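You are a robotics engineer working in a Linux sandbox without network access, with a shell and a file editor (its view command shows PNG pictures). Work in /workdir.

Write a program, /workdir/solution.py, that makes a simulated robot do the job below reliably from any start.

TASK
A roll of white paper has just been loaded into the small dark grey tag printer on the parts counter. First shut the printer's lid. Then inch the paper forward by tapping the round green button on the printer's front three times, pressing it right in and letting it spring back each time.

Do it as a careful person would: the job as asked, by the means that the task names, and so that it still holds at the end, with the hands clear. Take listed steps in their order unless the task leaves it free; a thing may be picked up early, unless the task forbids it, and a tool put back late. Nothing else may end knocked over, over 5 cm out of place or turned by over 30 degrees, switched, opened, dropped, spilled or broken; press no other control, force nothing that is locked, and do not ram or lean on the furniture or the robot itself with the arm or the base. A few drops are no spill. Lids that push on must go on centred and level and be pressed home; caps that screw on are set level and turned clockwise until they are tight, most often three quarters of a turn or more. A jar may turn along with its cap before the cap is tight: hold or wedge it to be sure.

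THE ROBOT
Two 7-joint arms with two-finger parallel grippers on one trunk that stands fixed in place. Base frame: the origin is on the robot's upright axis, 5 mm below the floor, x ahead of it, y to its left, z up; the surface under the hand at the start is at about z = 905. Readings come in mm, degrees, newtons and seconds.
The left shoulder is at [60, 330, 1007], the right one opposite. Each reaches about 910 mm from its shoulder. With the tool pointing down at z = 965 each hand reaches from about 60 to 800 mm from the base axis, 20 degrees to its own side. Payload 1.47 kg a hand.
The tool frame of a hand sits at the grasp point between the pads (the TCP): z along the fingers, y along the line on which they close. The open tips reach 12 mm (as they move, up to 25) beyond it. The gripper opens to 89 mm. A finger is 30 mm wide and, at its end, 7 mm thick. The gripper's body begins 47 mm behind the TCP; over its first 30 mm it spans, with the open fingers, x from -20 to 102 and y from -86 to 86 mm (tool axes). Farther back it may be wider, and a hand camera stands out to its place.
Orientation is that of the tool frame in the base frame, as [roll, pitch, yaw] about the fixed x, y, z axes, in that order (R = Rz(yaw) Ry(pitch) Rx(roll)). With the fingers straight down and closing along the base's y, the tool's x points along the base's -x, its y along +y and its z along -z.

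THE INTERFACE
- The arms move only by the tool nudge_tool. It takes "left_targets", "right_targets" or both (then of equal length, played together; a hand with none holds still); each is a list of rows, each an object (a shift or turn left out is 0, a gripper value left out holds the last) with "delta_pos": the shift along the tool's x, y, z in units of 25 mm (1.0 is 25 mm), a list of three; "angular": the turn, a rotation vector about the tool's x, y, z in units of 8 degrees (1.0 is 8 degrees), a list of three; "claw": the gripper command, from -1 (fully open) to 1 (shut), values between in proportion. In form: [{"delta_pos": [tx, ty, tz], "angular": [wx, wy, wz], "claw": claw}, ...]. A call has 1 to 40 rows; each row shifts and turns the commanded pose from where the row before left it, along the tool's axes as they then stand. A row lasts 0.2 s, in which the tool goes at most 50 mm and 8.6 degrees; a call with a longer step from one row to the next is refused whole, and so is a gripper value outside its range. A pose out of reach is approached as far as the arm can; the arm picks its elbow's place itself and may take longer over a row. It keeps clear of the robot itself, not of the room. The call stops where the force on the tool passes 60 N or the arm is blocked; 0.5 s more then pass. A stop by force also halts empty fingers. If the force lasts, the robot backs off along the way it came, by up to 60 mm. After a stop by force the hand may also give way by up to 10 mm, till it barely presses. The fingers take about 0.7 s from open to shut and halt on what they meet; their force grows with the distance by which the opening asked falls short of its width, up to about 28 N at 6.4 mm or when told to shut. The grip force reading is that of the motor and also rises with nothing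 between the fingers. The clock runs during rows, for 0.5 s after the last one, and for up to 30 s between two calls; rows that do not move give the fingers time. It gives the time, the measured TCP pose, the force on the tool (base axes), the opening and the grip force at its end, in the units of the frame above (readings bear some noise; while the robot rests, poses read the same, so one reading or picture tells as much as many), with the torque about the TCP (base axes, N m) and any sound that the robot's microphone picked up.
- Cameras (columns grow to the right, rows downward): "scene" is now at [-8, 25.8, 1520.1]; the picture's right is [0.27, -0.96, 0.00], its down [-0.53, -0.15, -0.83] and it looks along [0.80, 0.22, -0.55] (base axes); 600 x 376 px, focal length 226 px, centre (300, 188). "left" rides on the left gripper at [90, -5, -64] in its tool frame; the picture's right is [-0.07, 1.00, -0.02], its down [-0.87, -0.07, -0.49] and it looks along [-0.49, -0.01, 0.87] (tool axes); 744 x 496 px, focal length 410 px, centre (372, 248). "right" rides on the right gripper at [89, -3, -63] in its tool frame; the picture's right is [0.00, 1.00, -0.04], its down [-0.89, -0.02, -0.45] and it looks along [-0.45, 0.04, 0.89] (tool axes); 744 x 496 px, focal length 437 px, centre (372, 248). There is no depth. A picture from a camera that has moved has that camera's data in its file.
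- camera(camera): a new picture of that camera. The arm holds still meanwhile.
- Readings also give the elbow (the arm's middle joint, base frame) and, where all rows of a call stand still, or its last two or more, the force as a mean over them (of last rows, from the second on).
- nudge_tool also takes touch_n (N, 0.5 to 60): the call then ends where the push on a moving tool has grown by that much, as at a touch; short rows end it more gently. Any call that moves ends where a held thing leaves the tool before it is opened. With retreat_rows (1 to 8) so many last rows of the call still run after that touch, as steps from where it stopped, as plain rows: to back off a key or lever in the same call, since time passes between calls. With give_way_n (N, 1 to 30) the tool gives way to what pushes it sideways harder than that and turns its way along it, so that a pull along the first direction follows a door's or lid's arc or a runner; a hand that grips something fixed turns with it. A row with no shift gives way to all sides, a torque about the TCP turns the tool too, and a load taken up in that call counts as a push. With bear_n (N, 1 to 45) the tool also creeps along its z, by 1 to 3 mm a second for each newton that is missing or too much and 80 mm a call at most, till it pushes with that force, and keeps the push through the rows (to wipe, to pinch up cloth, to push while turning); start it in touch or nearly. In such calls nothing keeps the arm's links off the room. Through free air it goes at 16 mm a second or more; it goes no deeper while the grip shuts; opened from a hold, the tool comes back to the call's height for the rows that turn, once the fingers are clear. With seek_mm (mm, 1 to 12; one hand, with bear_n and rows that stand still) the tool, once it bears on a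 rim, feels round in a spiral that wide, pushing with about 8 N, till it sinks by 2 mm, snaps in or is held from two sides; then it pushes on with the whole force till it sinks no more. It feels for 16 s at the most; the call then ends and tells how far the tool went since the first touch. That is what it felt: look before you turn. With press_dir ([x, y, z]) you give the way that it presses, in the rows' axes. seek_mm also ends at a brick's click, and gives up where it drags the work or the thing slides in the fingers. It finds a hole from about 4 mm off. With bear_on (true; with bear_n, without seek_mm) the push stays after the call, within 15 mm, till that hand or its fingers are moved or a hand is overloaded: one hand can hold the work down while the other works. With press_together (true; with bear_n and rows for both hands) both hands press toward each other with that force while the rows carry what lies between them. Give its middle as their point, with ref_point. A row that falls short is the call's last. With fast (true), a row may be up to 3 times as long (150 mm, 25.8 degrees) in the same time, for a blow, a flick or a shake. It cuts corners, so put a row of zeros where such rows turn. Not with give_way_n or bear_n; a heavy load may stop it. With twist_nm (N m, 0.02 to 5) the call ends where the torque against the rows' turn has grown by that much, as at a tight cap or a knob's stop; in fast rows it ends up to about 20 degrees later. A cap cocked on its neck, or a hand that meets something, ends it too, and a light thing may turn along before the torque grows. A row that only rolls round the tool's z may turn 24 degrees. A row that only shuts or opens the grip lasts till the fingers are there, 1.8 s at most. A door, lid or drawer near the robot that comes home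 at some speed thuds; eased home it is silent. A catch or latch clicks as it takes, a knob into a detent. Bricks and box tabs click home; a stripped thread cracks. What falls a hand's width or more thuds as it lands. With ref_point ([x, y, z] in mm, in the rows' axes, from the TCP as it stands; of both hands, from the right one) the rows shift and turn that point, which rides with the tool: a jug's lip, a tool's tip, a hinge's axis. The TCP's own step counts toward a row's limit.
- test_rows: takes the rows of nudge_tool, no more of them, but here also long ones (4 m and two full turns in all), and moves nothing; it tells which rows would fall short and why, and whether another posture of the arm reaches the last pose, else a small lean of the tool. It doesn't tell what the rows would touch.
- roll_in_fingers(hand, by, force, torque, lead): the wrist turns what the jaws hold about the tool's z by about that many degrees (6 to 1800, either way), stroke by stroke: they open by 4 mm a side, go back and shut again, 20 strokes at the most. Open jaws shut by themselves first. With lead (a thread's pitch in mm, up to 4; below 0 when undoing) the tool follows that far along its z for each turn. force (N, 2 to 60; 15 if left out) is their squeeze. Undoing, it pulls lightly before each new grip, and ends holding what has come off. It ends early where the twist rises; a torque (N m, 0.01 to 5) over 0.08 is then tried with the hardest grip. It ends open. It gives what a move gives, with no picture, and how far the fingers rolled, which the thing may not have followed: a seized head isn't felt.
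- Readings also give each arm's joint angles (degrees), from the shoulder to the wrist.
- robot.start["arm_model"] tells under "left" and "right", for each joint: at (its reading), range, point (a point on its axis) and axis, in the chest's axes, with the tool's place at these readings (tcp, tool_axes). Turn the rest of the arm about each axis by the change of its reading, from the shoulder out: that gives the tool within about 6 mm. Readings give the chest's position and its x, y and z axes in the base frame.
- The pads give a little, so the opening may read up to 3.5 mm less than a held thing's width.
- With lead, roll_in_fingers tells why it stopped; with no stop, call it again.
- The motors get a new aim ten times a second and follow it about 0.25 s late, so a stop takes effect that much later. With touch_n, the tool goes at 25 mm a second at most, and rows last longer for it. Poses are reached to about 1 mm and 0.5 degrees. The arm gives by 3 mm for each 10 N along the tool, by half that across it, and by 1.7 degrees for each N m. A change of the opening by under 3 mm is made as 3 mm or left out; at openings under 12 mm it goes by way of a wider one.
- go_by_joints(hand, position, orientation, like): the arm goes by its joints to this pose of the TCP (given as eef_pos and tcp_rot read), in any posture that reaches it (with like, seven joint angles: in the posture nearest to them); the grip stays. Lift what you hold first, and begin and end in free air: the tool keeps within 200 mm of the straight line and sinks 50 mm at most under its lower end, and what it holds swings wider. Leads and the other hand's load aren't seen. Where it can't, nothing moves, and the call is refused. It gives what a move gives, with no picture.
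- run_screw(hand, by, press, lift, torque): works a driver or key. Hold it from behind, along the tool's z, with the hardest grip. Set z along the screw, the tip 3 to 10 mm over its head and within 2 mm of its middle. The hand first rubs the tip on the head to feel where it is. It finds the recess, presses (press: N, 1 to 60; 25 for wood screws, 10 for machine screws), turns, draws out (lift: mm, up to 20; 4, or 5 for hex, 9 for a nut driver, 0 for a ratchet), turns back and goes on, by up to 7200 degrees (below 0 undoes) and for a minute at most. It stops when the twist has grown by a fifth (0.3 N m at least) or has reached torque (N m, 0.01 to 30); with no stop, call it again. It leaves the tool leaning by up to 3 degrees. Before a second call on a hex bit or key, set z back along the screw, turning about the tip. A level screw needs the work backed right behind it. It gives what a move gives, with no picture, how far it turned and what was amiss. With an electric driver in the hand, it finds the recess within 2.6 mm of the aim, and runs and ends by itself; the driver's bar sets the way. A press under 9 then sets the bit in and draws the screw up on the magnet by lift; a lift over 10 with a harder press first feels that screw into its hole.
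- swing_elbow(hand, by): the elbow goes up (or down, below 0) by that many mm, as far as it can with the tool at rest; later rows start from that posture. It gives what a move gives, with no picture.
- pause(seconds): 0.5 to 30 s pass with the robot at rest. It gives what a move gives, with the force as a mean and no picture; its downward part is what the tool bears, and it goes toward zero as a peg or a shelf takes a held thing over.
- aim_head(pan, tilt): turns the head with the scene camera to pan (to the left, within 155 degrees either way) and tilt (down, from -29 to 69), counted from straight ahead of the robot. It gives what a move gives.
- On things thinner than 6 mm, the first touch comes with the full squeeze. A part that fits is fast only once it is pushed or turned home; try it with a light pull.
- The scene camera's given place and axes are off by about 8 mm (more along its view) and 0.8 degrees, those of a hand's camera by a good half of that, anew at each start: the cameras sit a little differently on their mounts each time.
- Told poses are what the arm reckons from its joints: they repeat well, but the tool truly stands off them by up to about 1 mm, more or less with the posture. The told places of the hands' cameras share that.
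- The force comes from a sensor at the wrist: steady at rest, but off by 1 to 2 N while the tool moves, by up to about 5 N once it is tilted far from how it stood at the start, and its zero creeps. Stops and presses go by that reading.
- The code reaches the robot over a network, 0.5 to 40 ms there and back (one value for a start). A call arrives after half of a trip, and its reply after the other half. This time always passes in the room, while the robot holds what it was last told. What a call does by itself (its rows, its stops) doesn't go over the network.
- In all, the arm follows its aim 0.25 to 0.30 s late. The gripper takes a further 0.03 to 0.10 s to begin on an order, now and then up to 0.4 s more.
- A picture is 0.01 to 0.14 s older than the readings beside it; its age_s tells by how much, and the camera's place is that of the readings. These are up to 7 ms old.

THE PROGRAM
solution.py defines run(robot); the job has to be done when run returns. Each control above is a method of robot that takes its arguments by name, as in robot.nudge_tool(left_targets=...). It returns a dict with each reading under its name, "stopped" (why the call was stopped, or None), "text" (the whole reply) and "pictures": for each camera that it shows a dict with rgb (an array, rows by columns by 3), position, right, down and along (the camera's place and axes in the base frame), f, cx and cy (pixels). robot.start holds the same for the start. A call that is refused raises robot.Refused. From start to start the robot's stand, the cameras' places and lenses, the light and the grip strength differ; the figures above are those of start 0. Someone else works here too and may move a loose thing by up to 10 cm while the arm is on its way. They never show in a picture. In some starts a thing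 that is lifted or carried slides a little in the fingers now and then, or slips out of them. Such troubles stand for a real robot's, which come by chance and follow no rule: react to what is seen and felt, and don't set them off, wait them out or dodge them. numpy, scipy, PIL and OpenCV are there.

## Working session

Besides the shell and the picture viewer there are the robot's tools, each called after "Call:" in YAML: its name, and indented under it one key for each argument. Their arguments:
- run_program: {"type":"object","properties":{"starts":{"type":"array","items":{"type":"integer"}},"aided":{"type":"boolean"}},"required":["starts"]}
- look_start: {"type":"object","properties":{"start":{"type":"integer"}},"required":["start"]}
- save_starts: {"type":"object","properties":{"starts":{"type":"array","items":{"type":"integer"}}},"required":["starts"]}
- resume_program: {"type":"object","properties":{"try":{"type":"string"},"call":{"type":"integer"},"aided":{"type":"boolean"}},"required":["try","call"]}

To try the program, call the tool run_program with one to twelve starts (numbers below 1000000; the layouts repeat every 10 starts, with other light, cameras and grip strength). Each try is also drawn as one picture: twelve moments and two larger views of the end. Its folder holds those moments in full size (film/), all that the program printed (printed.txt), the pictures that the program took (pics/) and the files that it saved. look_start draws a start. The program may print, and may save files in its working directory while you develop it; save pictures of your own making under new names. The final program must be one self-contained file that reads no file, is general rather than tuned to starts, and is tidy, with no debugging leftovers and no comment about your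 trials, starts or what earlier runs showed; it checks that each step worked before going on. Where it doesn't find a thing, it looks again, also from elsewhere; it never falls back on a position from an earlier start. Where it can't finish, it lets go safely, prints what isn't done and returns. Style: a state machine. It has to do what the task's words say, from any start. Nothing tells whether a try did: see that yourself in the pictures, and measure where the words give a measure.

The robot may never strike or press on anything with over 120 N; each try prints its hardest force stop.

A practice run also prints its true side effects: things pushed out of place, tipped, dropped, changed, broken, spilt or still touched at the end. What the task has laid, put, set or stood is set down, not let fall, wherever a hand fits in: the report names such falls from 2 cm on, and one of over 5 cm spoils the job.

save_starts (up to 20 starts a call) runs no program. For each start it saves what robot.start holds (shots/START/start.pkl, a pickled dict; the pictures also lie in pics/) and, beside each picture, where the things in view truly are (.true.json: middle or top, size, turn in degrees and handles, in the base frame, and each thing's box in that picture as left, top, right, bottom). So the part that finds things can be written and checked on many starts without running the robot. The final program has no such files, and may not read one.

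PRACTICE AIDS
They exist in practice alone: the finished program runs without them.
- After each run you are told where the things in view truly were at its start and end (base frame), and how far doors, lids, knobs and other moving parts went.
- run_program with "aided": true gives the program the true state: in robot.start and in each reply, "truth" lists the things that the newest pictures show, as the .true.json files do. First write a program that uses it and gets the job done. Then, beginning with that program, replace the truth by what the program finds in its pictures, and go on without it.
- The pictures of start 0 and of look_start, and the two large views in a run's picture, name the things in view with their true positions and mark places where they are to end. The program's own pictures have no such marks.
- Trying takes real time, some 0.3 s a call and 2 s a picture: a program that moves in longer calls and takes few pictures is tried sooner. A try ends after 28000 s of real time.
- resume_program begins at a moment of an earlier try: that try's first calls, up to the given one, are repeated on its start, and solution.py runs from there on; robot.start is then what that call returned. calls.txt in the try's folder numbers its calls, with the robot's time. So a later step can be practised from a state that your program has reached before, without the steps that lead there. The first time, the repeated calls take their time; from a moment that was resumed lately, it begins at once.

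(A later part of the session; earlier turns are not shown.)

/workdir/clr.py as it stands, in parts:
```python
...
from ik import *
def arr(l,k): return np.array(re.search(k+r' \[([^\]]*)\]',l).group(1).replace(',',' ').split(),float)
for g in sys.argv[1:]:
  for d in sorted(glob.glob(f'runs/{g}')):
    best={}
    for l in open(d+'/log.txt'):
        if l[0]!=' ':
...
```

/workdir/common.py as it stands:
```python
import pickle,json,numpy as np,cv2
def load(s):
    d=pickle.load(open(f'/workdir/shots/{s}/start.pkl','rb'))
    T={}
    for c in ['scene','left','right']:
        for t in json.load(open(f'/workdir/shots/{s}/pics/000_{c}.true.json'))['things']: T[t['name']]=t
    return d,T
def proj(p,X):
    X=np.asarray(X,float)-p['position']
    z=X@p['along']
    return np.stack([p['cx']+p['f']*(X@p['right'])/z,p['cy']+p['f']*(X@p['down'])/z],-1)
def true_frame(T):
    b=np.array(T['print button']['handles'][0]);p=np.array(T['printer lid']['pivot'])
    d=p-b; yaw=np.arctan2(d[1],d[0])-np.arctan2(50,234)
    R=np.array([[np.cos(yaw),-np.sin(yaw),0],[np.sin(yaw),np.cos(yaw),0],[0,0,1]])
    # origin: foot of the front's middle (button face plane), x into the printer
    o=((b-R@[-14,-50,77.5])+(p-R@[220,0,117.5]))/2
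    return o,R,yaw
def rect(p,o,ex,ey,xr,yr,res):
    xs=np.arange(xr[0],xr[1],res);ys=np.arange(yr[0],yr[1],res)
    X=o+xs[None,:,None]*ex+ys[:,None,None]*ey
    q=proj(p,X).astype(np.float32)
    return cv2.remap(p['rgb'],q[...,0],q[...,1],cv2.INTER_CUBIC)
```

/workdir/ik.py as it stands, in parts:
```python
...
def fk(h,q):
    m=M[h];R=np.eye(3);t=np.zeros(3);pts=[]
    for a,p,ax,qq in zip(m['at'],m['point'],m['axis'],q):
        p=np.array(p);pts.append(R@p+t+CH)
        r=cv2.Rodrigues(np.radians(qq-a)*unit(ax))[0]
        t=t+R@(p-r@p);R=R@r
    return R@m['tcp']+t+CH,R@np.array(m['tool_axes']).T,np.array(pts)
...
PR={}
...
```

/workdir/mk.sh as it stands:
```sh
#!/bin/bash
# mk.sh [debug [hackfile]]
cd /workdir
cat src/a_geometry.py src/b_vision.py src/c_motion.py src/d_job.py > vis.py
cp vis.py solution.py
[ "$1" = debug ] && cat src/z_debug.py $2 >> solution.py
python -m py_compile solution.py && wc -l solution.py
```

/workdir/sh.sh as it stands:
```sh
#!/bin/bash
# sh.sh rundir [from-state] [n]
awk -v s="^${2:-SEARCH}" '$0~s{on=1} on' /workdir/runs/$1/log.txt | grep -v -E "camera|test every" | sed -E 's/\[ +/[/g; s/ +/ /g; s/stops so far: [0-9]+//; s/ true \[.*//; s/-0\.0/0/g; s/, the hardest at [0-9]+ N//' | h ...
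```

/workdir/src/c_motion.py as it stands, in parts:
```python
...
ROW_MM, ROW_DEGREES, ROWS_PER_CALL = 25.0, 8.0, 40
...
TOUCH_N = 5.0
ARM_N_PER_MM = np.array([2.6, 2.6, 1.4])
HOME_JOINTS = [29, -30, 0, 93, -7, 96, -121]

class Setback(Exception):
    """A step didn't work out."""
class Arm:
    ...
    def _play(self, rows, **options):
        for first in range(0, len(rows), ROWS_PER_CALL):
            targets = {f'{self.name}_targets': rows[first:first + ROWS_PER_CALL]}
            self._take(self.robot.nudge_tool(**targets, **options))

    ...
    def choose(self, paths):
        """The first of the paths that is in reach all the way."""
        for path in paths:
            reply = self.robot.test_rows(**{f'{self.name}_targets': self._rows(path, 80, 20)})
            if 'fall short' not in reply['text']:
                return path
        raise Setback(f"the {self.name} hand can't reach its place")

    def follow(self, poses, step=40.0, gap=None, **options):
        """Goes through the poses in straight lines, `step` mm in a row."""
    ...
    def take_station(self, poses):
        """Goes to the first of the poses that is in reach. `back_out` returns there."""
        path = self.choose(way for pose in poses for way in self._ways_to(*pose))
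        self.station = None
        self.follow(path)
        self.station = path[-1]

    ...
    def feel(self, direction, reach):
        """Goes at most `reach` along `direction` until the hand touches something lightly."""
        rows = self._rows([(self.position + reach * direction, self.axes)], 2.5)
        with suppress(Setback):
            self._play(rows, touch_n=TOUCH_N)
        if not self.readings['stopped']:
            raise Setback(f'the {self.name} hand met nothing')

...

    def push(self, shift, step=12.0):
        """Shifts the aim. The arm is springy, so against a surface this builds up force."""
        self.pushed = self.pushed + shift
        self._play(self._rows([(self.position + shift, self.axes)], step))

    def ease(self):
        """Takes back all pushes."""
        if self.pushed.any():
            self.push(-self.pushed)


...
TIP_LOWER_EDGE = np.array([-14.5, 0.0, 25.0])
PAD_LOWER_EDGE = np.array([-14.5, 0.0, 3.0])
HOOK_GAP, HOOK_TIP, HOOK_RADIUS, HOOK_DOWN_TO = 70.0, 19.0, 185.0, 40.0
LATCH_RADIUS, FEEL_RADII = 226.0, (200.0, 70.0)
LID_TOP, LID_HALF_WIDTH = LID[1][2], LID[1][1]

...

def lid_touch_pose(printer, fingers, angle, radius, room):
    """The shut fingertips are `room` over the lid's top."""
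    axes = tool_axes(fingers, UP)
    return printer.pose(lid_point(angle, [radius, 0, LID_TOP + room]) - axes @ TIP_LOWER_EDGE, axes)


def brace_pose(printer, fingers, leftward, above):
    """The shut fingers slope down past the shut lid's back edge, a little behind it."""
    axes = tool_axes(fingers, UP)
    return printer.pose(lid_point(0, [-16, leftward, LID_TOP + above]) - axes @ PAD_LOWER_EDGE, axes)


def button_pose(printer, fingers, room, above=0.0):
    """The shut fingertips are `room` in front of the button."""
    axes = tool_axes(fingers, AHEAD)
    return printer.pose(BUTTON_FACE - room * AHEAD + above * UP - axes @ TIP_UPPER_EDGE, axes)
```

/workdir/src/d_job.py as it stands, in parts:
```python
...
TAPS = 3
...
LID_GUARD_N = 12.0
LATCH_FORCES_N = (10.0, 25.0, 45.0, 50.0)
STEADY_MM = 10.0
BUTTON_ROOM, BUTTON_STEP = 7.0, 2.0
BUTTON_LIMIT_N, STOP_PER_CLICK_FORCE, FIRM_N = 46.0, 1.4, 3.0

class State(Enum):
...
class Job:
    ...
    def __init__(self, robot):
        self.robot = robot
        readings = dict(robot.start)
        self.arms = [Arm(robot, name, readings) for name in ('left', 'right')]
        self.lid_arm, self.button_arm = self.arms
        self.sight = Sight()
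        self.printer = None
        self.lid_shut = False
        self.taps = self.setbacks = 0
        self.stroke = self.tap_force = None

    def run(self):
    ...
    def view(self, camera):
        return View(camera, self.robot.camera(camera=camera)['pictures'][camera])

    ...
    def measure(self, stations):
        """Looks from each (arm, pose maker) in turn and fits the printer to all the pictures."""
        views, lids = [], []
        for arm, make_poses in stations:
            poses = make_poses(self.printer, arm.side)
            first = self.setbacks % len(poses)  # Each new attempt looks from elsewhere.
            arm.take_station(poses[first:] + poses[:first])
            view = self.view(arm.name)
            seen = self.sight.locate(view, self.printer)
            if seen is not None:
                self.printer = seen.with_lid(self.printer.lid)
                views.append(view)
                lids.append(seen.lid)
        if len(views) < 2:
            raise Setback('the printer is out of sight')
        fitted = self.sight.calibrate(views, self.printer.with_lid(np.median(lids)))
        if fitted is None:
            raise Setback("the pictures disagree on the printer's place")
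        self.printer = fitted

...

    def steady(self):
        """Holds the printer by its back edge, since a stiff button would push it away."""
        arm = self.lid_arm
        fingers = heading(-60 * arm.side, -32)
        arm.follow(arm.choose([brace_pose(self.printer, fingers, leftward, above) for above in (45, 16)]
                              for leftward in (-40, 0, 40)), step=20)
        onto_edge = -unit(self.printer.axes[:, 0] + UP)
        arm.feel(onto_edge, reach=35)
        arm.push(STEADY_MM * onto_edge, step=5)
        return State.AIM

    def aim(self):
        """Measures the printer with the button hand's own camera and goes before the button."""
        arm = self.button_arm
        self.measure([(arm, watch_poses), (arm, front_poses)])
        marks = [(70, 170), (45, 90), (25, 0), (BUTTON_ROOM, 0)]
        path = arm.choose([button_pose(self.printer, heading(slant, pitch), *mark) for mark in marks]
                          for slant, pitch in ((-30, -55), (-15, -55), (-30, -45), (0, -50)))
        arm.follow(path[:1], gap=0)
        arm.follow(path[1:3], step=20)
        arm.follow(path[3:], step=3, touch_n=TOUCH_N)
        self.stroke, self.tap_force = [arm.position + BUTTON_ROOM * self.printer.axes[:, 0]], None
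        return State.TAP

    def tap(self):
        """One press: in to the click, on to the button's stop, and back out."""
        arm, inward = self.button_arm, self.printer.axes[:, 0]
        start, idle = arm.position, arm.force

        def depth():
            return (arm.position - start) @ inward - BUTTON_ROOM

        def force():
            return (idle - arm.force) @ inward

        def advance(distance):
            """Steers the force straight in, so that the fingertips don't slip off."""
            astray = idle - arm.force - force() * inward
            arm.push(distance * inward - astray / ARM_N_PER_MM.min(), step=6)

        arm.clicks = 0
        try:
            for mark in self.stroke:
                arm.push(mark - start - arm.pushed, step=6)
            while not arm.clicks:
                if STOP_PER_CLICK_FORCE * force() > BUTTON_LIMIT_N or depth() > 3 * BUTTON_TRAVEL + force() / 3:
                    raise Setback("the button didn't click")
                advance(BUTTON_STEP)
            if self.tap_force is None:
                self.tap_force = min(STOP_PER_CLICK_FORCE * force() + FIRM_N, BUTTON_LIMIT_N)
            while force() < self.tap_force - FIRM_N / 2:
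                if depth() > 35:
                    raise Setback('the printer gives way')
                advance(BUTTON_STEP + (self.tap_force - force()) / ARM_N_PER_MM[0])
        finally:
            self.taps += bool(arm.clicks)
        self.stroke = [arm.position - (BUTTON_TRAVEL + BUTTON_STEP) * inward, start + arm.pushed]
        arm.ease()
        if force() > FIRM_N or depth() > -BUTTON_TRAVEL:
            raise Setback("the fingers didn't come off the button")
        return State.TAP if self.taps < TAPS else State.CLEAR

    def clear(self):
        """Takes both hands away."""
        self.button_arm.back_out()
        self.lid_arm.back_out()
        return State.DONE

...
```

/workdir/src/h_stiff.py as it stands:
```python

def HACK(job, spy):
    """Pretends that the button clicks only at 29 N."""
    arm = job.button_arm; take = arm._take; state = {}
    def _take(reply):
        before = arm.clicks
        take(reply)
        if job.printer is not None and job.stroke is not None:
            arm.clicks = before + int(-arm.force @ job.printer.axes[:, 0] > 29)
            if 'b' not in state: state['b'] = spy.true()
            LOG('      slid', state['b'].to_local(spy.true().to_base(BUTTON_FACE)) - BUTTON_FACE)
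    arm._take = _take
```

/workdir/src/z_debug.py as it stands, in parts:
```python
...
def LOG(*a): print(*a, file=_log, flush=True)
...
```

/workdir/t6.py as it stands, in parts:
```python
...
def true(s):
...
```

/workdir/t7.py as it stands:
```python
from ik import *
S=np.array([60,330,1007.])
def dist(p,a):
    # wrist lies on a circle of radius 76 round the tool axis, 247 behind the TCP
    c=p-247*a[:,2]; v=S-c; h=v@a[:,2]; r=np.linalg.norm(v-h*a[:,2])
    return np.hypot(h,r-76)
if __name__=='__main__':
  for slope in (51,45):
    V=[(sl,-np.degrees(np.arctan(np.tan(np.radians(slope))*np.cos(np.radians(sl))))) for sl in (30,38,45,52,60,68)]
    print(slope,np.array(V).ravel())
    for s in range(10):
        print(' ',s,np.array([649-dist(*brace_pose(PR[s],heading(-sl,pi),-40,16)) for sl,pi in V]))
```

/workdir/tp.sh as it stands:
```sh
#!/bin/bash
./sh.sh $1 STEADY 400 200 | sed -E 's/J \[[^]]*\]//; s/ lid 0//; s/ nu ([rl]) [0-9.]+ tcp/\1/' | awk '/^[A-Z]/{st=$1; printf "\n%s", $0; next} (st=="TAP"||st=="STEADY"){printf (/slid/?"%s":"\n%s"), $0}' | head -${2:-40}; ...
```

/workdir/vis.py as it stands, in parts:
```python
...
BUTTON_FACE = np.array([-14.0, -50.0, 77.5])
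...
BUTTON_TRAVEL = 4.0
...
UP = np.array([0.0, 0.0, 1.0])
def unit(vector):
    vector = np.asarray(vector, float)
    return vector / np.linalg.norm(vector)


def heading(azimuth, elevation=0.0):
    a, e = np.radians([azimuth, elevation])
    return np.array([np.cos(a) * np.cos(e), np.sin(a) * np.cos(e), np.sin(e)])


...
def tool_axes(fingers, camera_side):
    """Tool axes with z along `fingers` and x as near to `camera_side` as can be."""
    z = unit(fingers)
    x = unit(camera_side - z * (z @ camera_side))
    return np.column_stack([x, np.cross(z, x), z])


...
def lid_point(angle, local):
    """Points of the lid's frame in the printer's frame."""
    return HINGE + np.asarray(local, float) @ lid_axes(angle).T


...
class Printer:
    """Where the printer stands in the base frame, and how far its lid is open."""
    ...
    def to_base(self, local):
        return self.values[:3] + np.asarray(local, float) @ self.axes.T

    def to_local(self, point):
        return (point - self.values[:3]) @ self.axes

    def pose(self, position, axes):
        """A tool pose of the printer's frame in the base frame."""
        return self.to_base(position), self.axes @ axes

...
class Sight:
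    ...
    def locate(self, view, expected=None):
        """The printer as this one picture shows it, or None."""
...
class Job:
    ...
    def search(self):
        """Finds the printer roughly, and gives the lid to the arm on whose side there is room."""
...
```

```bash
cd /workdir && python - <<'E'
import re
p='src/c_motion.py'; s=open(p).read()
s=s.replace("ARM_N_PER_MM = np.array([2.6, 2.6, 1.4])\n","")
old=s[s.index("    def push(self"):s.index("    def ease(self")]
s=s.replace(old,'''    def push(self, shift, step=6.0):
        """Shifts the aim in the tool's axes. The arm is springy: on a surface this builds up force."""
        count = int(np.ceil(max(1, np.linalg.norm(shift) / step)))
        self.pushed = self.pushed + shift
        self._play([{'delta_pos': (shift / count / ROW_MM).tolist()} for _ in range(count)])

''')
s=s.replace("            self.push(-self.pushed)\n","            self.push(-self.pushed, step=12)\n")
old=s[s.index("def brace_pose"):s.index("def button_pose")]
s=s.replace(old,'''def brace_pose(printer, fingers, radius, room):
    """The shut fingers slope down over the shut lid, `room` above and behind a point on its top."""
    axes = tool_axes(fingers, UP)
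    point = lid_point(0, [radius - room, BRACE_LEFTWARD, LID_TOP + room])
    return printer.pose(point - axes @ PAD_LOWER_EDGE, axes)


''')
s=s.replace("LID_TOP, LID_HALF_WIDTH =","BRACE_LEFTWARD, BRACE_RADII = -45.0, (0.0, 70.0, 140.0)\nLID_TOP, LID_HALF_WIDTH =")
open(p,'w').write(s)

p='src/d_job.py'; s=open(p).read()
s=s.replace("""STEADY_MM = 10.0
BUTTON_ROOM, BUTTON_STEP = 7.0, 2.0
""","""HANDS_APART = 210.0
BRACE_PUSH = np.array([-7.0, 0.0, -20.0])
BUTTON_ROOM, BUTTON_STEP, MOST_GIVE = 7.0, 2.0, 35.0
AHEAD_N_PER_MM, SIDEWAYS_N_PER_MM = 2.6, 1.8
""")
old=s[s.index("            poses = make_poses(self.printer, arm.side)"):s.index("            view = self.view(arm.name)\n            seen = self.sight.locate(view, self.printer)\n            if seen is not None:\n                self.printer = seen.with_lid")]
s=s.replace(old,'''            other = self.lid_arm if arm is self.button_arm else self.button_arm
            elsewhere = self.setbacks % 3 * np.array([-10, 30 * arm.side, 10])
            arm.take_station([(position + elsewhere, axes) for position, axes in make_poses(self.printer, arm.side)
                              if np.linalg.norm(position - other.position) > HANDS_APART])
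''')
old=s[s.index("    def steady(self)"):s.index("    def aim(self)")]
s=s.replace(old,'''    def steady(self):
        """Holds the printer, by its back edge if in reach, since a stiff button would push it away."""
        arm = self.lid_arm
        path = arm.choose([brace_pose(self.printer, heading(-slant * arm.side, pitch), radius, 18)]
                          for radius in BRACE_RADII for slant, pitch in ((52, -27), (60, -23), (38, -31)))
        arm.follow(path, step=20, gap=0)
        arm.feel(-unit(self.printer.axes[:, 0] + UP), reach=40)
        arm.push(self.printer.axes @ BRACE_PUSH @ arm.axes)
        return State.AIM

''')
s=s.replace("        self.stroke, self.tap_force = [arm.position + BUTTON_ROOM * self.printer.axes[:, 0]], None\n","        self.stroke = self.tap_force = None\n")
old=s[s.index("    def tap(self)"):s.index("    def clear(self)")]
s=s.replace(old,'''    def tap(self):
        """One press: in to the click, on to the button's stop, and back out."""
        arm, inward = self.button_arm, self.printer.axes[:, 0]
        start, axes, idle = arm.position, arm.axes, arm.force

        def depth():
            return (arm.position - start) @ inward - BUTTON_ROOM

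        def force():
            return (idle - arm.force) @ inward

        def advance(distance):
            """Steers the force straight in, so that the fingertips don't slip off."""
            if depth() > MOST_GIVE:
                raise Setback('the printer gives way')
            astray = idle - arm.force - force() * inward
            arm.push((distance * inward - astray / SIDEWAYS_N_PER_MM) @ axes)

        arm.clicks = 0
        try:
            arm.push(BUTTON_ROOM * inward @ axes)
            if self.stroke is not None:
                arm.push(self.stroke - arm.pushed)
            while not arm.clicks:
                if STOP_PER_CLICK_FORCE * force() > BUTTON_LIMIT_N:
                    raise Setback("the button didn't click")
                advance(BUTTON_STEP)
            if self.tap_force is None:
                self.tap_force = min(STOP_PER_CLICK_FORCE * force() + FIRM_N, BUTTON_LIMIT_N)
            while force() < self.tap_force - FIRM_N / 2:
                advance(BUTTON_STEP + (self.tap_force - force()) / AHEAD_N_PER_MM)
        finally:
            self.taps += bool(arm.clicks)
        self.stroke = arm.pushed
        arm.ease()
        if force() > FIRM_N or depth() > -BUTTON_TRAVEL:
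            raise Setback("the fingers didn't come off the button")
        return State.TAP if self.taps < TAPS else State.CLEAR

''')
open(p,'w').write(s)
p='src/h_stiff.py'
open(p,'w').write('''
def HACK(job, spy):
    """Pretends that the button clicks only at 29 N."""
    arm = job.button_arm; take = arm._take; state = {}; tap = job.tap
    def tap2():
        state['on'] = 1
        try: return tap()
        finally: state['on'] = 0
    job.tap = tap2
    def _take(reply):
        before = arm.clicks
        take(reply)
        if state.get('on'):
            arm.clicks = before + int(-arm.force @ job.printer.axes[:, 0] > 29)
            if 'b' not in state: state['b'] = spy.true()
            LOG('      slid', state['b'].to_local(spy.true().to_base(BUTTON_FACE)) - BUTTON_FACE)
    arm._take = _take
''')
E
./mk.sh debug src/h_stiff.py
```

```text
962 solution.py
```

Call:
run_program:
  starts: [102,105]
  aided: true

```text
start 102: the program ran to its end; ended at 261 s after 156 calls; force stops 4, the hardest at 60 N; side effects: printer print was not taken as far as it goes; picture: runs/026_start102/film.png
truly, at the start (base frame, mm): printer lid middle [875.0, 195.0, 1124.0], turned to 95.0 degrees (shut 0.0, open 95.0); print button middle [762.0, -22.0, 972.0], slid to -0.0 (shut 0.0, open 4.0)
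truly, at the end (base frame, mm): printer lid middle [823.0, 135.0, 1013.0], turned to -0.0 degrees (shut 0.0, open 95.0); print button middle [786.0, 14.0, 972.0], slid to -0.0 (shut 0.0, open 4.0); delivered brake pads box middle [548.0, -98.0, 933.0], turned -63.0 degrees; oil filter middle [727.0, -183.0, 950.0], turned 97.0 degrees; tag printer middle [786.0, 91.0, 950.0], turned -40.0 degrees
truly, parts that move: printer lid turns from 0 (shut) to 95 (open) degrees: 95 at the start, -0 to 95 on the way, -0 at the end; print button slides from 0 (shut) to 4 (open) mm: -0 at the start, -0 to 4 on the way, -0 at the end; scale pan slides from 0 (shut) to 3 (open) mm: -0 at the start, -0 to -0 on the way, -0 at the end
cal [ 2.5 -1.2 -6.7 -0.4 -0.6]
cal [0.5 0.8 0.4 0.  0. ]
TAP: the printer gives way
cal [-0.5 -1.3  0.4  0.2 -0. ]
STEADY: the left arm stopped: stopped in row 23 (left hand): the force on the tool passed its limit at 60 N (the readings are from after the stop); the commanded pose is now the measured one
cal [-1.7 -0.5  0.3 -0.1  0. ]
STEADY: the left arm stopped: stopped in row 24 (left hand): the force on the tool passed its limit at 60 N (the readings are from after the stop); the commanded pose is now the measured one
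cal [-1.  -1.3  0.3  0.2 -0. ]
STEADY: the left arm stopped: stopped in row 22 (left hand): the force on the tool passed its limit at 60 N (the readings are from after the stop); the commanded pose is now the measured one
cal [-0.7 -1.2  0.2  0.2  0. ]
STEADY: the left arm stopped: stopped in row 23 (left hand): the force on the tool passed its limit at 60 N (the readings are from after the stop); the commanded pose is now the measured one
cal [-1.2 -0.9  0.1 -0.   0. ]
STEADY: the left hand fell short
The left hand may not be clear: the left hand fell short
Not done: 2 of the 3 taps on the button.

start 105: the program ran to its end; ended at 181 s after 120 calls; force stops 0; side effects: none; picture: runs/026_start105/film.png
truly, at the start (base frame, mm): printer lid middle [827.0, 51.0, 1125.0], turned to 89.0 degrees (shut 0.0, open 95.0); print button middle [598.0, 6.0, 973.0], slid to -0.0 (shut 0.0, open 4.0); delivered oil filter middle [387.0, -193.0, 950.0], turned -52.0 degrees; delivered brake pads box middle [368.0, 118.0, 935.0], turned -85.0 degrees; scale pan middle [674.0, -273.0, 953.0], slid to -0.0 (shut 0.0, open 3.0)
truly, at the end (base frame, mm): printer lid middle [732.0, 60.0, 1013.0], turned to -0.0 degrees (shut 0.0, open 95.0); print button middle [619.0, 3.0, 973.0], slid to -0.0 (shut 0.0, open 4.0); delivered brake pads box middle [368.0, 118.0, 935.0], turned -85.0 degrees; delivered oil filter middle [387.0, -193.0, 950.0], turned -52.0 degrees; tag printer middle [675.0, 57.0, 950.0], turned -86.0 degrees; scale pan middle [674.0, -273.0, 953.0], slid to -0.0 (shut 0.0, open 3.0); core scale middle [674.0, -273.0, 920.0], turned -90.0 degrees; tag printer's cord middle [813.0, -27.0, 911.0]
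truly, parts that move: printer lid turns from 0 (shut) to 95 (open) degrees: 89 at the start, -0 to 89 on the way, -0 at the end; print button slides from 0 (shut) to 4 (open) mm: -0 at the start, -0 to 4 on the way, -0 at the end; scale pan slides from 0 (shut) to 3 (open) mm: -0 at the start, -0 to -0 on the way, -0 at the end
cal [ 3.5 -1.5 -2.  -0.1 -0.4]
cal [ 1.1 -0.8 -0.  -0.  -0. ]
TAP: the printer gives way
cal [ 0.6 -1.7 -0.1  0.3 -0. ]
cal [ 1.2 -0.7 -0.1  0.1 -0. ]
Done: the lid is shut and the button was tapped 3 times.
```

```bash
cd /workdir && ./tp.sh 026_start102 62 | cut -c1-130; ./tp.sh 026_start105 42 | cut -c1-130
```

```text
STEADY
l [240.8 -53.4 156.4] F [0.9 1.5 0.6] Fo [0 1 0]  btn 0
l [223.6 -51.8 140.8] F [1.6 1.7 1.5] Fo [0 1 0]  btn 0 stopped in row 13 (left hand): the force on the tool changed by as much as
l [223. -52.3 139.9] F [10.3 -4.9 16.8] Fo [0 1 0]  btn 0
AIM
TAP
r [-38.2 -44. 91.1] F [-0.6 1.1 -0.2] Fo [11 -4 18]  btn 0.8 slid [0. -0. 0.]
r [-36.8 -43.5 91.6] F [-0.7 0.9 0. ] Fo [11 -4 17]  btn 2.2 slid [0. -0.3 0. ]
r [-34.8 -43. 92.2] F [-3.5 2.1 -0.1] Fo [11 -4 18]  btn 4.0 heard: click slid [-0.1 -0.6 0. ]
r [-34.7 -43. 92.2] F [-5.4 1.9 0. ] Fo [11 -4 18]  btn 4.0 slid [-0.1 -0.6 0. ]
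r [-34.6 -42.9 92.1] F [-9.7 3.2 -0.3] Fo [11 -4 17]  btn 4.0 slid [-0.1 -0.6 0. ]
r [-34.5 -42.8 92.2] F [-12.9 3.4 0. ] Fo [11 -4 17]  btn 4.0 slid [-0.1 -0.6 0. ]
r [-34.3 -42.8 92.3] F [-19.6 5.2 1.2] Fo [12 -5 17]  btn 4.0 slid [-0.1 -0.6 0. ]
r [-34.3 -42.8 92.4] F [-20.6 3.3 0.2] Fo [11 -4 17]  btn 4.0 slid [-0.1 -0.6 0. ]
r [-34.3 -43.5 92.6] F [-21.5 1.5 -0.8] Fo [10 0 17]  btn 4.0 slid [0.7 0. 0. ]
r [-33.6 -43.1 92.8] F [-23.4 2.2 0.1] Fo [10 2 17]  btn 4.0 slid [1.7 -0.6 0. ]
r [-33.8 -42.8 93. ] F [-24.2 2.5 -0.1] Fo [11 3 17]  btn 4.0 slid [2.9 -0.9 0. ]
r [-33.9 -42.1 93. ] F [-25.5 2. 0.2] Fo [12 2 17]  btn 4.0 slid [4.8 -1.8 0. ]
r [-33.7 -42.5 93.3] F [-23. 0.3 -1.1] Fo [14 2 17]  btn 4.0 slid [6.9 -1.4 0. ]
r [-34.1 -42.7 93.5] F [-25.7 2.7 0.5] Fo [15 2 18]  btn 4.0 slid [9.1 -0.9 0. ]
r [-33.8 -42. 93.6] F [-25.7 2. 0.6] Fo [16 2 18]  btn 4.0 slid [10. -1.6 0. ]
r [-34.2 -41.9 93.9] F [-27.5 2. -0.6] Fo [17 3 18]  btn 4.0 slid [11.4 -1.8 0. ]
r [-33.4 -42.2 94.1] F [-27.5 2.2 -0.4] Fo [18 2 18]  btn 4.0 slid [13.1 -1.4 0. ]
r [-33.6 -42.5 94.3] F [-28.6 2.3 0.2] Fo [19 4 19]  btn 4.0 slid [15.3 -0.9 0. ]
r [-33.6 -42.7 94.4] F [-30.6 3. 0.2] Fo [19 3 19]  btn 4.0 slid [15.5 -0.8 0. ]
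r [-33.9 -41.8 93.9] F [-34.3 2.7 -0.7] Fo [22 2 20]  btn 4.0 slid [21.8 -2.2 0. ]
r [-33.5 -41.9 93.5] F [-36.5 3. -0.7] Fo [26 1 21]  btn 4.0 slid [27.2 -2.9 0. ]
r [-34.3 -40.5 96.8] F [-17.2 2.9 0.5] Fo [2 2 21]  btn 4.0 slid [43.8 4.2 0. ]
RECOVER
SEARCH
SURVEY
STEADY
l [224.1 -26.5 168.7] F [0.1 1.9 1.1] Fo [0 1 -1]  btn 0  stopped in row 23 (left hand): the force on the tool passed its limit at
RECOVER
SEARCH
SURVEY
STEADY
l [224.4 -33.9 168.6] F [-0.6 1.7 0.3] Fo [0 1 0]  btn 0  stopped in row 24 (left hand): the force on the tool passed its limit at
RECOVER
SEARCH
SURVEY
STEADY
l [224.3 -47.1 165.5] F [-1.2 2.3 0.7] Fo [0 1 0]  btn 0  stopped in row 22 (left hand): the force on the tool passed its limit at
RECOVER
SEARCH
SURVEY
STEADY
l [224.2 -51.7 164.3] F [-2.5 2.9 -0.1] Fo [0 1 -1]  btn 0  stopped in row 23 (left hand): the force on the tool passed its limit 
RECOVER
SEARCH
SURVEY
STEADY
l [225.1 -55.3 161.6] F [-23.3 8.3 5.7] Fo [0 1 0]  btn 0 
RECOVER
RECOVER

STEADY
l [244.1 -49.8 155.9] F [-0.1 0.6 -1.1] Fo [0 0 0]  btn 0
l [226.1 -49.9 140. ] F [-0.3 0.5 -0.2] Fo [0 0 0]  btn 0 stopped in row 14 (left hand): the force on the tool changed by as much 
l [224.2 -49.6 138.9] F [14.9 -3.4 15.6] Fo [0 0 0]  btn 0
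AIM
TAP
r [-38.4 -46.1 91.3] F [-1.7 0.1 0.8] Fo [13 -2 16]  btn 0.2 slid [0. 0. 0.]
r [-37. -46.2 91.3] F [-3. -0.2 0.5] Fo [13 -2 16]  btn 1.4 slid [-0.1 -0.1 0. ]
r [-35.4 -46. 91.2] F [-4.4 -1.1 0.1] Fo [13 -2 16]  btn 2.9 heard: click slid [-0.3 -0.2 0. ]
r [-34.1 -45.9 91.3] F [-5.5 -0.3 0.1] Fo [13 -2 15]  btn 4.0 slid [-0.3 -0.3 0. ]
r [-33.8 -45.9 91.4] F [-10.5 -2.7 1. ] Fo [14 -3 15]  btn 4.0 slid [-0.3 -0.3 0. ]
r [-33.8 -45.9 91.4] F [-13.3 -2.1 1.2] Fo [14 -3 15]  btn 4.0 slid [-0.3 -0.3 0. ]
r [-33.7 -46. 91.5] F [-16.1 -1.7 1.3] Fo [14 -3 15]  btn 4.0 slid [-0.3 -0.3 0. ]
r [-33.6 -46. 91.6] F [-20.9 -2.2 0.8] Fo [15 -3 15]  btn 4.0 slid [-0.3 -0.3 0. ]
r [-33.6 -46. 91.6] F [-23.8 -1.6 1. ] Fo [15 -3 15]  btn 4.0 slid [-0.3 -0.3 0. ]
r [-33.5 -46. 91.7] F [-26.1 -1.8 0. ] Fo [15 -3 15]  btn 4.0 slid [-0.3 -0.3 0. ]
r [-34.3 -45.9 91.8] F [-31. -2.2 0.5] Fo [16 -3 15]  btn 4.0 slid [0.8 -0.2 0. ]
r [-33.8 -45.8 92.1] F [-36.2 -1. 1.5] Fo [21 -2 16]  btn 4.0 slid [4.4 0.7 0. ]
r [-33.3 -45.8 91.9] F [-35.2 1.1 0.9] Fo [29 -1 16]  btn 4.0 slid [10.6 1.9 0. ]
r [-33.6 -46.1 92. ] F [-38.6 0.3 0.5] Fo [31 -1 18]  btn 4.0 slid [14.7 2. 0. ]
r [-34.1 -45.2 92.1] F [-13.6 -0.1 -2.5] Fo [12 -1 21]  btn 4.0 slid [34.6 -8.8 0. ]
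RECOVER
SEARCH
SURVEY
STEADY
l [238.8 -46.3 153.1] F [-2.2 0.2 -0.9] Fo [0 0 0]  btn 0
l [227. -46.7 139.1] F [-0.5 0.6 0.2] Fo [0 0 0]  btn 0 stopped in row 14 (left hand): the force on the tool changed by as much as
l [226.2 -46.4 138.3] F [5.6 -1.9 15.8] Fo [0 0 0]  btn 0
AIM
TAP
r [-38.7 -46.2 90.4] F [-1.5 -0.5 -0.1] Fo [5 -1 15]  btn 0.2 slid [23.5 -3.4 0. ]
r [-37. -45.8 90.9] F [-3.3 -1. 0. ] Fo [5 -1 15]  btn 2.0 slid [23.7 -3.7 0. ]
r [-35.2 -45.5 90.6] F [-4.6 -0.7 0. ] Fo [5 -2 15]  btn 3.5 heard: click slid [23.4 -3.8 0. ]
r [-34.3 -45.5 90.5] F [-6.9 -1.5 -0.1] Fo [5 -2 15]  btn 4.0 slid [23.2 -3.8 0. ]
r [-34.1 -45.5 90.6] F [-10.9 -1.4 0.1] Fo [6 -2 15]  btn 4.0 slid [23.2 -3.8 0. ]
r [-34.3 -45.2 90.8] F [-13.4 -1.5 0.3] Fo [7 -2 15]  btn 4.0 slid [23.8 -3.9 0. ]
r [-34.3 -46. 90.9] F [-14.5 -0.1 0.6] Fo [9 -2 15]  btn 4.0 slid [24.8 -2.9 0. ]
r [-34.1 -45.9 91.1] F [-16.8 -1.4 0.3] Fo [11 -2 15]  btn 4.0 slid [25.8 -2.9 0. ]
r [-34.3 -45.6 91.1] F [-19.4 -0.5 0.7] Fo [13 -2 15]  btn 4.0 slid [26.9 -2.8 0. ]
r [-34.2 -45.4 91.1] F [-21.4 -1.3 1.1] Fo [16 -2 14]  btn 4.0 slid [28.1 -2.8 0. ]
r [-33.9 -45.2 91.3] F [-23.2 -0.2 0. ] Fo [17 -1 15]  btn 4.0 slid [28.7 -2.9 0. ]
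```

```bash
cd /workdir && python - <<'E'
p='src/c_motion.py'; s=open(p).read()
old=s[s.index("def lid_touch_pose"):s.index("def button_pose")]
s=s.replace(old,'''def onto_back_edge(side):
    """Directions for the fingers, from the one that holds best to those that reach farthest."""
    return [heading(-slant * side, pitch)
            for slant, pitch in ((60, -35), (54, -36), (52, -34), (50, -31), (38, -31))]


def lid_touch_pose(printer, fingers, angle, radius, room, leftward=0.0):
    """The shut fingertips are `room` over the lid's top."""
    axes = tool_axes(fingers, UP)
    return printer.pose(lid_point(angle, [radius, leftward, LID_TOP + room]) - axes @ TIP_LOWER_EDGE, axes)


''')
s=s.replace("PAD_LOWER_EDGE = np.array([-14.5, 0.0, 3.0])\n","")
s=s.replace("BRACE_LEFTWARD, BRACE_RADII = -45.0, (0.0, 70.0, 140.0)\n","REST_RADIUS, BRACE_RADIUS, BRACE_LEFTWARD = 60.0, -14.0, -64.0\n")
open(p,'w').write(s)
p='src/d_job.py'; s=open(p).read()
old=s[s.index("    def steady(self)"):s.index("    def aim(self)")]
s=s.replace(old,'''    def steady(self):
        """Holds the printer by its back edge, since a stiff button would push it away."""
        arm = self.lid_arm
        over_top, past_edge = arm.choose(
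            [lid_touch_pose(self.printer, fingers, 0, radius, 12, BRACE_LEFTWARD) for radius in (REST_RADIUS, last)]
            for last in (BRACE_RADIUS, REST_RADIUS) for fingers in onto_back_edge(arm.side))
        arm.follow([over_top], step=20, gap=0)
        try:
            arm.follow([past_edge], step=5, touch_n=LID_GUARD_N)
        except Setback:  # With no room behind the printer, the hand holds it by its top.
            arm.follow([over_top])
        arm.feel(-UP, reach=45)
        arm.push(self.printer.axes @ BRACE_PUSH @ arm.axes)
        return State.AIM

''')
s=s.replace("np.array([-7.0, 0.0, -20.0])","np.array([-6.0, 0.0, -22.0])")
open(p,'w').write(s)
E
./mk.sh debug src/h_stiff.py; cat > t8.py <<'E'
from t7 import *
for s in range(10): print(s,np.array([649-dist(*lid_touch_pose(PR[s],f,0,-14,12,-64)) for f in onto_back_edge(1)]))
print([round(np.degrees(np.arctan2(-f[2],f[0]))) for f in onto_back_edge(1)])
E
python t8.py
```

```text
965 solution.py
0 [51. 61. 70. 81. 96.]
1 [49. 59. 67. 78. 92.]
2 [10.  6. 10. 16.  4.]
3 [11. 19. 28. 39. 52.]
4 [-2.  8. 17. 28. 43.]
5 [-2.  8. 17. 28. 44.]
6 [83. 80. 85. 92. 82.]
7 [15. 23. 31. 41. 52.]
8 [14. 26. 36. 47. 67.]
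9 [ 6. 16. 25. 36. 53.]
[54, 51, 48, 43, 37]
```

Call:
run_program:
  starts: [102,105]
  aided: true

```text
start 102: the program ran to its end; ended at 136 s after 79 calls; force stops 0; side effects: none; picture: runs/027_start102/film.png
truly, at the start (base frame, mm): printer lid middle [875.0, 195.0, 1124.0], turned to 95.0 degrees (shut 0.0, open 95.0); print button middle [762.0, -22.0, 972.0], slid to -0.0 (shut 0.0, open 4.0)
truly, at the end (base frame, mm): printer lid middle [795.0, 100.0, 1013.0], turned to -0.0 degrees (shut 0.0, open 95.0); print button middle [758.0, -22.0, 972.0], slid to -0.0 (shut 0.0, open 4.0); oil filter middle [727.0, -183.0, 950.0], turned 97.0 degrees; delivered brake pads box middle [548.0, -98.0, 933.0], turned -63.0 degrees; delivered oil filter middle [770.0, -316.0, 950.0], turned -55.0 degrees; tag printer middle [758.0, 56.0, 950.0], turned -40.0 degrees; roll of tag paper middle [801.0, 106.0, 943.0], turned -40.0 degrees; scale pan middle [1033.0, -166.0, 952.0], slid to -0.0 (shut 0.0, open 3.0); tag printer's cord middle [924.0, 110.0, 911.0]
truly, parts that move: printer lid turns from 0 (shut) to 95 (open) degrees: 95 at the start, -0 to 95 on the way, -0 at the end; print button slides from 0 (shut) to 4 (open) mm: -0 at the start, -0 to 4 on the way, -0 at the end; scale pan slides from 0 (shut) to 3 (open) mm: -0 at the start, -0 to -0 on the way, -0 at the end
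cal [ 2.4 -1.4 -7.  -0.4 -0.6]
cal [0.5 0.9 0.4 0.1 0. ]
Done: the lid is shut and the button was tapped 3 times.

start 105: the program ran to its end; ended at 124 s after 78 calls; force stops 0; side effects: none; picture: runs/027_start105/film.png
truly, at the start (base frame, mm): printer lid middle [827.0, 51.0, 1125.0], turned to 89.0 degrees (shut 0.0, open 95.0); print button middle [598.0, 6.0, 973.0], slid to -0.0 (shut 0.0, open 4.0); delivered oil filter middle [387.0, -193.0, 950.0], turned -52.0 degrees; delivered brake pads box middle [368.0, 118.0, 935.0], turned -85.0 degrees; scale pan middle [674.0, -273.0, 953.0], slid to -0.0 (shut 0.0, open 3.0)
truly, at the end (base frame, mm): printer lid middle [714.0, 54.0, 1013.0], turned to -0.0 degrees (shut 0.0, open 95.0); print button middle [596.0, 7.0, 973.0], slid to -0.0 (shut 0.0, open 4.0); delivered brake pads box middle [368.0, 118.0, 935.0], turned -85.0 degrees; delivered oil filter middle [387.0, -193.0, 950.0], turned -52.0 degrees; tag printer middle [656.0, 56.0, 950.0], turned -91.0 degrees; roll of tag paper middle [721.0, 54.0, 943.0], turned -91.0 degrees; scale pan middle [674.0, -273.0, 953.0], slid to -0.0 (shut 0.0, open 3.0); tag printer's cord middle [802.0, -40.0, 912.0]; core scale middle [674.0, -273.0, 920.0], turned -90.0 degrees
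truly, parts that move: printer lid turns from 0 (shut) to 95 (open) degrees: 89 at the start, -0 to 89 on the way, -0 at the end; print button slides from 0 (shut) to 4 (open) mm: -0 at the start, -0 to 4 on the way, -0 at the end; scale pan slides from 0 (shut) to 3 (open) mm: -0 at the start, -0 to -0 on the way, -0 at the end
cal [ 3.7 -1.7 -2.2 -0.  -0.5]
cal [ 0.6 -1.2 -0.1 -0.1 -0. ]
CLEAR: the right hand fell short
The right hand may not be clear: the right hand fell short
Done: the lid is shut and the button was tapped 3 times.
```

```bash
cd /workdir && ./tp.sh 027_start102 62 | cut -c1-110 | sed -n '2,8p;20,60p'; ./tp.sh 027_start105 62 | cut -c1-110 | sed -n '2,8p;17,60p'; ./sh.sh 027_start105 CLEAR 12 300
```

```text
STEADY
l [154.1 -56.8 162.9] F [-0. 1.4 0.5] Fo [0 1 0]  btn 0
l [227.4 -56.5 162.5] F [0.2 1.5 0.1] Fo [0 1 0]  btn 0
l [230. -55.5 134.9] F [3.3 1.5 0.8] Fo [0 1 0]  btn 0 stopped in row 15 (left hand): the force on the tool ch
l [229.6 -55.2 134.8] F [11.3 -4.6 17.3] Fo [0 1 0]  btn 0
AIM
TAP
r [-33.9 -43.9 92.5] F [-26.2 0.7 -0.8] Fo [15 0 16]  btn 4.0 slid [3.4 -1.7 0. ]
r [-33.9 -44. 92.5] F [-30. 3. 0.6] Fo [16 0 16]  btn 4.0 slid [4.6 -1.9 0. ]
r [-33.9 -43.5 91.9] F [-30.9 2.1 -0.5] Fo [22 1 16]  btn 4.0 slid [10.6 -3.3 0. ]
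r [-33.3 -43.8 91.9] F [-34.9 2.5 -1. ] Fo [28 0 16]  btn 4.0 slid [15.8 -4.5 0. ]
r [-33.7 -42.8 91.6] F [-41.2 5. 1.3] Fo [31 -1 16]  btn 4.0 slid [19.7 -6.5 0. ]
r [-33. -42.7 91.9] F [-42.6 4.7 -0.2] Fo [33 0 16]  btn 4.0 slid [21.8 -7.4 0. ]
r [-32.8 -43.3 92. ] F [-44.4 5.2 0.3] Fo [35 -1 16]  btn 4.0 slid [23.3 -7.5 0. ]
r [-42.5 -44.4 91. ] F [-0.1 0.7 -0.5] Fo [7 2 17]  btn 0 slid [-3.1 -0.8 0. ]
TAP
r [-35.8 -44. 91.2] F [-0.9 0.7 -0.4] Fo [7 1 16]  btn 3.1 heard: click slid [-2.8 -0.8 0. ]
r [-32.7 -40.7 92.2] F [-46.3 5.3 2.4] Fo [34 -1 15]  btn 4.0 slid [22.1 -11.1 0. ]
r [-43.3 -46.7 90.9] F [0. 1.1 -0.5] Fo [8 3 16]  btn 0 slid [-2. 1.7 0. ]
TAP
r [-37.2 -46. 90.5] F [-0.8 0.9 -0.2] Fo [8 2 16]  btn 1.7 slid [-1.7 0.6 0. ]
r [-33. -42.2 91.5] F [-42.4 2.7 1.8] Fo [35 -1 16]  btn 4.0 heard: click slid [23.1 -10.4 0. ]
r [-32.9 -42.5 91.8] F [-45.9 4.6 1.2] Fo [37 -1 15]  btn 4.0 slid [24.7 -10.4 0. ]
r [-43.5 -48.3 90.1] F [-0.1 1. -0.5] Fo [8 2 16]  btn 0 slid [-1.9 3.2 0. ]
CLEAR
STEADY
 test left hand would fall short: row 2 (row 2: the arm is stretched; short by 7.0 mm and 0.0 degrees; no clea
l [156.2 -56. 162.9] F [-0.4 -0. -0.9] Fo [0 0 0]  btn 0
l [231.4 -57. 163. ] F [-0.6 -0. -0.8] Fo [0 0 0]  btn 0
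l [232.2 -56.6 133.6] F [2.3 -0.3 -0.2] Fo [0 0 0]  btn 0 stopped in row 16 (left hand): the force on the tool
l [231.4 -56.8 133.8] F [14.7 -3.5 16.5] Fo [0 0 0]  btn 0
AIM
r [-33.9 -45.3 91.2] F [-18.7 -2.7 0.7] Fo [16 -3 16]  btn 4.0 slid [0.1 -0.3 0. ]
r [-33.9 -45.4 91.3] F [-21.2 -2. 0.9] Fo [16 -3 16]  btn 4.0 slid [0.1 -0.3 0. ]
r [-33.8 -45.5 91.4] F [-23.6 -0.9 -0.1] Fo [16 -4 16]  btn 4.0 slid [0.1 -0.3 0. ]
r [-33.7 -45.4 91.4] F [-29. -2.5 1. ] Fo [17 -4 16]  btn 4.0 slid [0.1 -0.3 0. ]
r [-33.7 -45.5 91.5] F [-31.7 -1.2 1.1] Fo [17 -4 16]  btn 4.0 slid [0.1 -0.3 0. ]
r [-33.9 -45.4 91.6] F [-40.4 -2.7 1.7] Fo [24 -4 16]  btn 4.0 slid [4.2 0.8 0. ]
r [-33.8 -45.1 91.7] F [-44.2 -1.8 1.1] Fo [27 -4 16]  btn 4.0 slid [5.3 0.8 0. ]
r [-33.2 -46.2 92.1] F [-46.3 -1.2 1.2] Fo [30 -4 16]  btn 4.0 slid [6.1 1.8 0. ]
r [-49.7 -48.2 91.2] F [0.1 0. 0. ] Fo [16 0 18]  btn 0 slid [4. 2.1 0. ]
TAP
r [-42.6 -48. 91. ] F [0.1 0. 0.1] Fo [16 0 17]  btn 0 slid [4. 2.1 0. ]
r [-33.6 -49.7 92.3] F [-41. 0.2 0.7] Fo [34 -1 17]  btn 4.0 heard: click slid [9.1 4.9 0. ]
r [-33.3 -50. 92.4] F [-46.1 -0.9 1.4] Fo [39 -2 17]  btn 4.0 slid [10.6 5.8 0. ]
r [-46.5 -48.5 91.3] F [0.2 -0.1 -0.1] Fo [6 1 18]  btn 0 slid [0.9 2. 0. ]
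TAP
r [-39.6 -47.6 91. ] F [0. 0. 0.] Fo [6 2 19]  btn 0 slid [0.9 2. 0. ]
r [-33.5 -47.8 92.8] F [-44.6 0.3 0.8] Fo [37 -2 18]  btn 4.0 heard: click slid [11. 4.9 0. ]
r [-45.1 -45.8 91.6] F [0.1 -0.2 0.2] Fo [5 1 18]  btn 0 slid [-0.1 -0. 0. ]
CLEAR
RECOVER
RECOVER
CLEAR
 nu r 114.3 tcp [-75.3 -27.6 140.6] F [0. 0. -0.3] Fo [6 1 18] J [33, 18, 20, 91, -43, 74, 61] lid 0 btn 0 right hand out of reach, approached as far as the arm can: row 3 (row 3: the arm would meet the other arm; short by 9.0 mm and 0.0 degrees)
RECOVER
 nu r 115.1 tcp [-75.5 -28.1 141.3] F [0. 0. 0.] Fo [6 1 18] J [33, 18, 20, 91, -43, 74, 61] lid 0 btn 0 right hand out of reach, approached as far as the arm can: row 1 (row 1: the arm would meet the other arm; short by 23.0 mm and 0.0 degrees)
 nu l 116.0 tcp [232.8 -57.1 133.6] F [-0.6 -0. -0.9] Fo [0 0 0] J [21, 58, -8, 40, 53, 46, -62] lid 0 btn 0
 nu l 121.2 tcp [-22.1 235.4 345.3] F [-0.6 0.5 -1.1] Fo [0 0 0] J [-7, -10, -10, 107, 68, 70, -91] lid 0 btn 0
RECOVER
 nu r 123.7 tcp [-146.8 -43.1 289.7] F [0. -0.1 0. ] Fo [-1 0 -2] J [32, -15, 20, 115, -49, 53, 76] lid 0 btn 0
```

```bash
cd /workdir && cat > t11.py <<'E'
import sys,re,glob
from ik import *
def arr(l,k): return np.array(re.search(k+r' \[([^\]]*)\]',l).group(1).replace(',',' ').split(),float)
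def seg(h,q):
    t,A,L=fk(h,q); L=np.vstack([L,t])
    return np.vstack([np.linspace(L[i],L[j],20) for i,j in ((2,3),(3,4),(5,6),(6,7))]),L
for g in sys.argv[2:]:
  for d in sorted(glob.glob(f'runs/{g}')):
    Q={};best={}
    for l in open(d+'/log.txt'):
        if l[0]!=' ':
            st=l.split()[0]
            if '[' in l: P=Printer(*arr(l,'true'))
            continue
        if ' tcp ' not in l: continue
        Q['left' if l.split()[1]=='l' else 'right']=arr(l,' J')
        if len(Q)<2: continue
        (a,La),(b,Lb)=seg('left',Q['left']),seg('right',Q['right'])
        D=np.linalg.norm(a[:,None]-b,axis=2);i,j=np.unravel_index(D.argmin(),D.shape)
        best[st]=min(best.get(st,1e9),D.min())
        if sys.argv[1]=='v' and st in('AIM','CLEAR'): print(st,round(D.min()),P.to_local(a[i]),P.to_local(b[j]),'L',*P.to_local(La[[3,5]]),'R',*P.to_local(Lb[[3,5,6,7]]))
    print(d[5:],{k[:5]:round(v) for k,v in best.items()})
E
python t11.py v 027_start105; python t11.py s '027_*' '025_*' '016_*'
```

```text
AIM 422 [-100.  121.  244.] [-207. -253.  407.] L [-296.  176.  237.] [ 42.  80. 249.] R [-574. -560.  358.] [-358. -383.  572.] [-271. -305.  532.] [-207. -253.  407.]
AIM 175 [-100.  121.  244.] [-148.  -42.  291.] L [-296.  176.  237.] [ 42.  80. 249.] R [-573. -396.  407.] [-360. -117.  418.] [-270.  -43.  377.] [-148.  -42.  291.]
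AIM 165 [-65. 110. 245.] [-115.  -44.  274.] L [-296.  176.  237.] [ 42.  80. 249.] R [-463. -324.  390.] [-271.  -39.  461.] [-182.   -4.  383.] [-107.  -49.  261.]
AIM 137 [-100.  121.  244.] [-135.   -7.  208.] L [-296.  176.  237.] [ 42.  80. 249.] R [-428. -313.  375.] [-212.  -49.  295.] [-135.   -7.  208.] [-60. -51.  86.]
AIM 126 [-83. 115. 244.] [-122.   -1.  218.] L [-296.  176.  237.] [ 42.  80. 249.] R [-420. -309.  370.] [-201.  -43.  303.] [-122.   -1.  218.] [-47. -44.  95.]
CLEAR 115 [-119.  125.  243.] [-149.   15.  257.] L [-297.  175.  237.] [ 41.  80. 249.] R [-433. -308.  375.] [-228.  -25.  343.] [-149.   15.  257.] [-76. -31. 135.]
027_start105 {'SURVE': 277, 'HOOK_': 455, 'LOWER': 370, 'LATCH': 369, 'CHECK': 399, 'STEAD': 381, 'AIM': 126, 'TAP': 116, 'CLEAR': 115, 'RECOV': 115}
027_start102 {'SURVE': 251, 'HOOK_': 280, 'LOWER': 235, 'LATCH': 229, 'CHECK': 290, 'STEAD': 383, 'AIM': 266, 'TAP': 229, 'CLEAR': 306}
027_start105 {'SURVE': 277, 'HOOK_': 455, 'LOWER': 370, 'LATCH': 369, 'CHECK': 399, 'STEAD': 381, 'AIM': 126, 'TAP': 116, 'CLEAR': 115, 'RECOV': 115}
025_start101 {'SURVE': 297, 'HOOK_': 464, 'LOWER': 383, 'LATCH': 378, 'CHECK': 403, 'STEAD': 436, 'AIM': 168, 'TAP': 157, 'CLEAR': 199}
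025_start102 {'SURVE': 93, 'HOOK_': 280, 'LOWER': 237, 'LATCH': 223, 'CHECK': 282, 'STEAD': 381, 'AIM': 251, 'TAP': 230, 'RECOV': 86}
016_start20 {'SURVE': 315, 'HOOK_': 443, 'LOWER': 359, 'LATCH': 342, 'STEAD': 400, 'AIM': 178, 'TAP': 173, 'CLEAR': 243}
016_start21 {'SURVE': 306, 'HOOK_': 461, 'LOWER': 373, 'LATCH': 368, 'STEAD': 432, 'AIM': 183, 'TAP': 169, 'CLEAR': 219}
016_start22 {'SURVE': 236, 'HOOK_': 267, 'LOWER': 236, 'LATCH': 222, 'STEAD': 370, 'AIM': 196, 'TAP': 178, 'CLEAR': 271}
016_start23 {'SURVE': 283, 'HOOK_': 450, 'LOWER': 365, 'LATCH': 349, 'STEAD': 417, 'AIM': 176, 'TAP': 160, 'CLEAR': 206}
016_start24 {'SURVE': 281, 'HOOK_': 456, 'LOWER': 371, 'LATCH': 359, 'STEAD': 420, 'AIM': 183, 'TAP': 179, 'CLEAR': 208}
```

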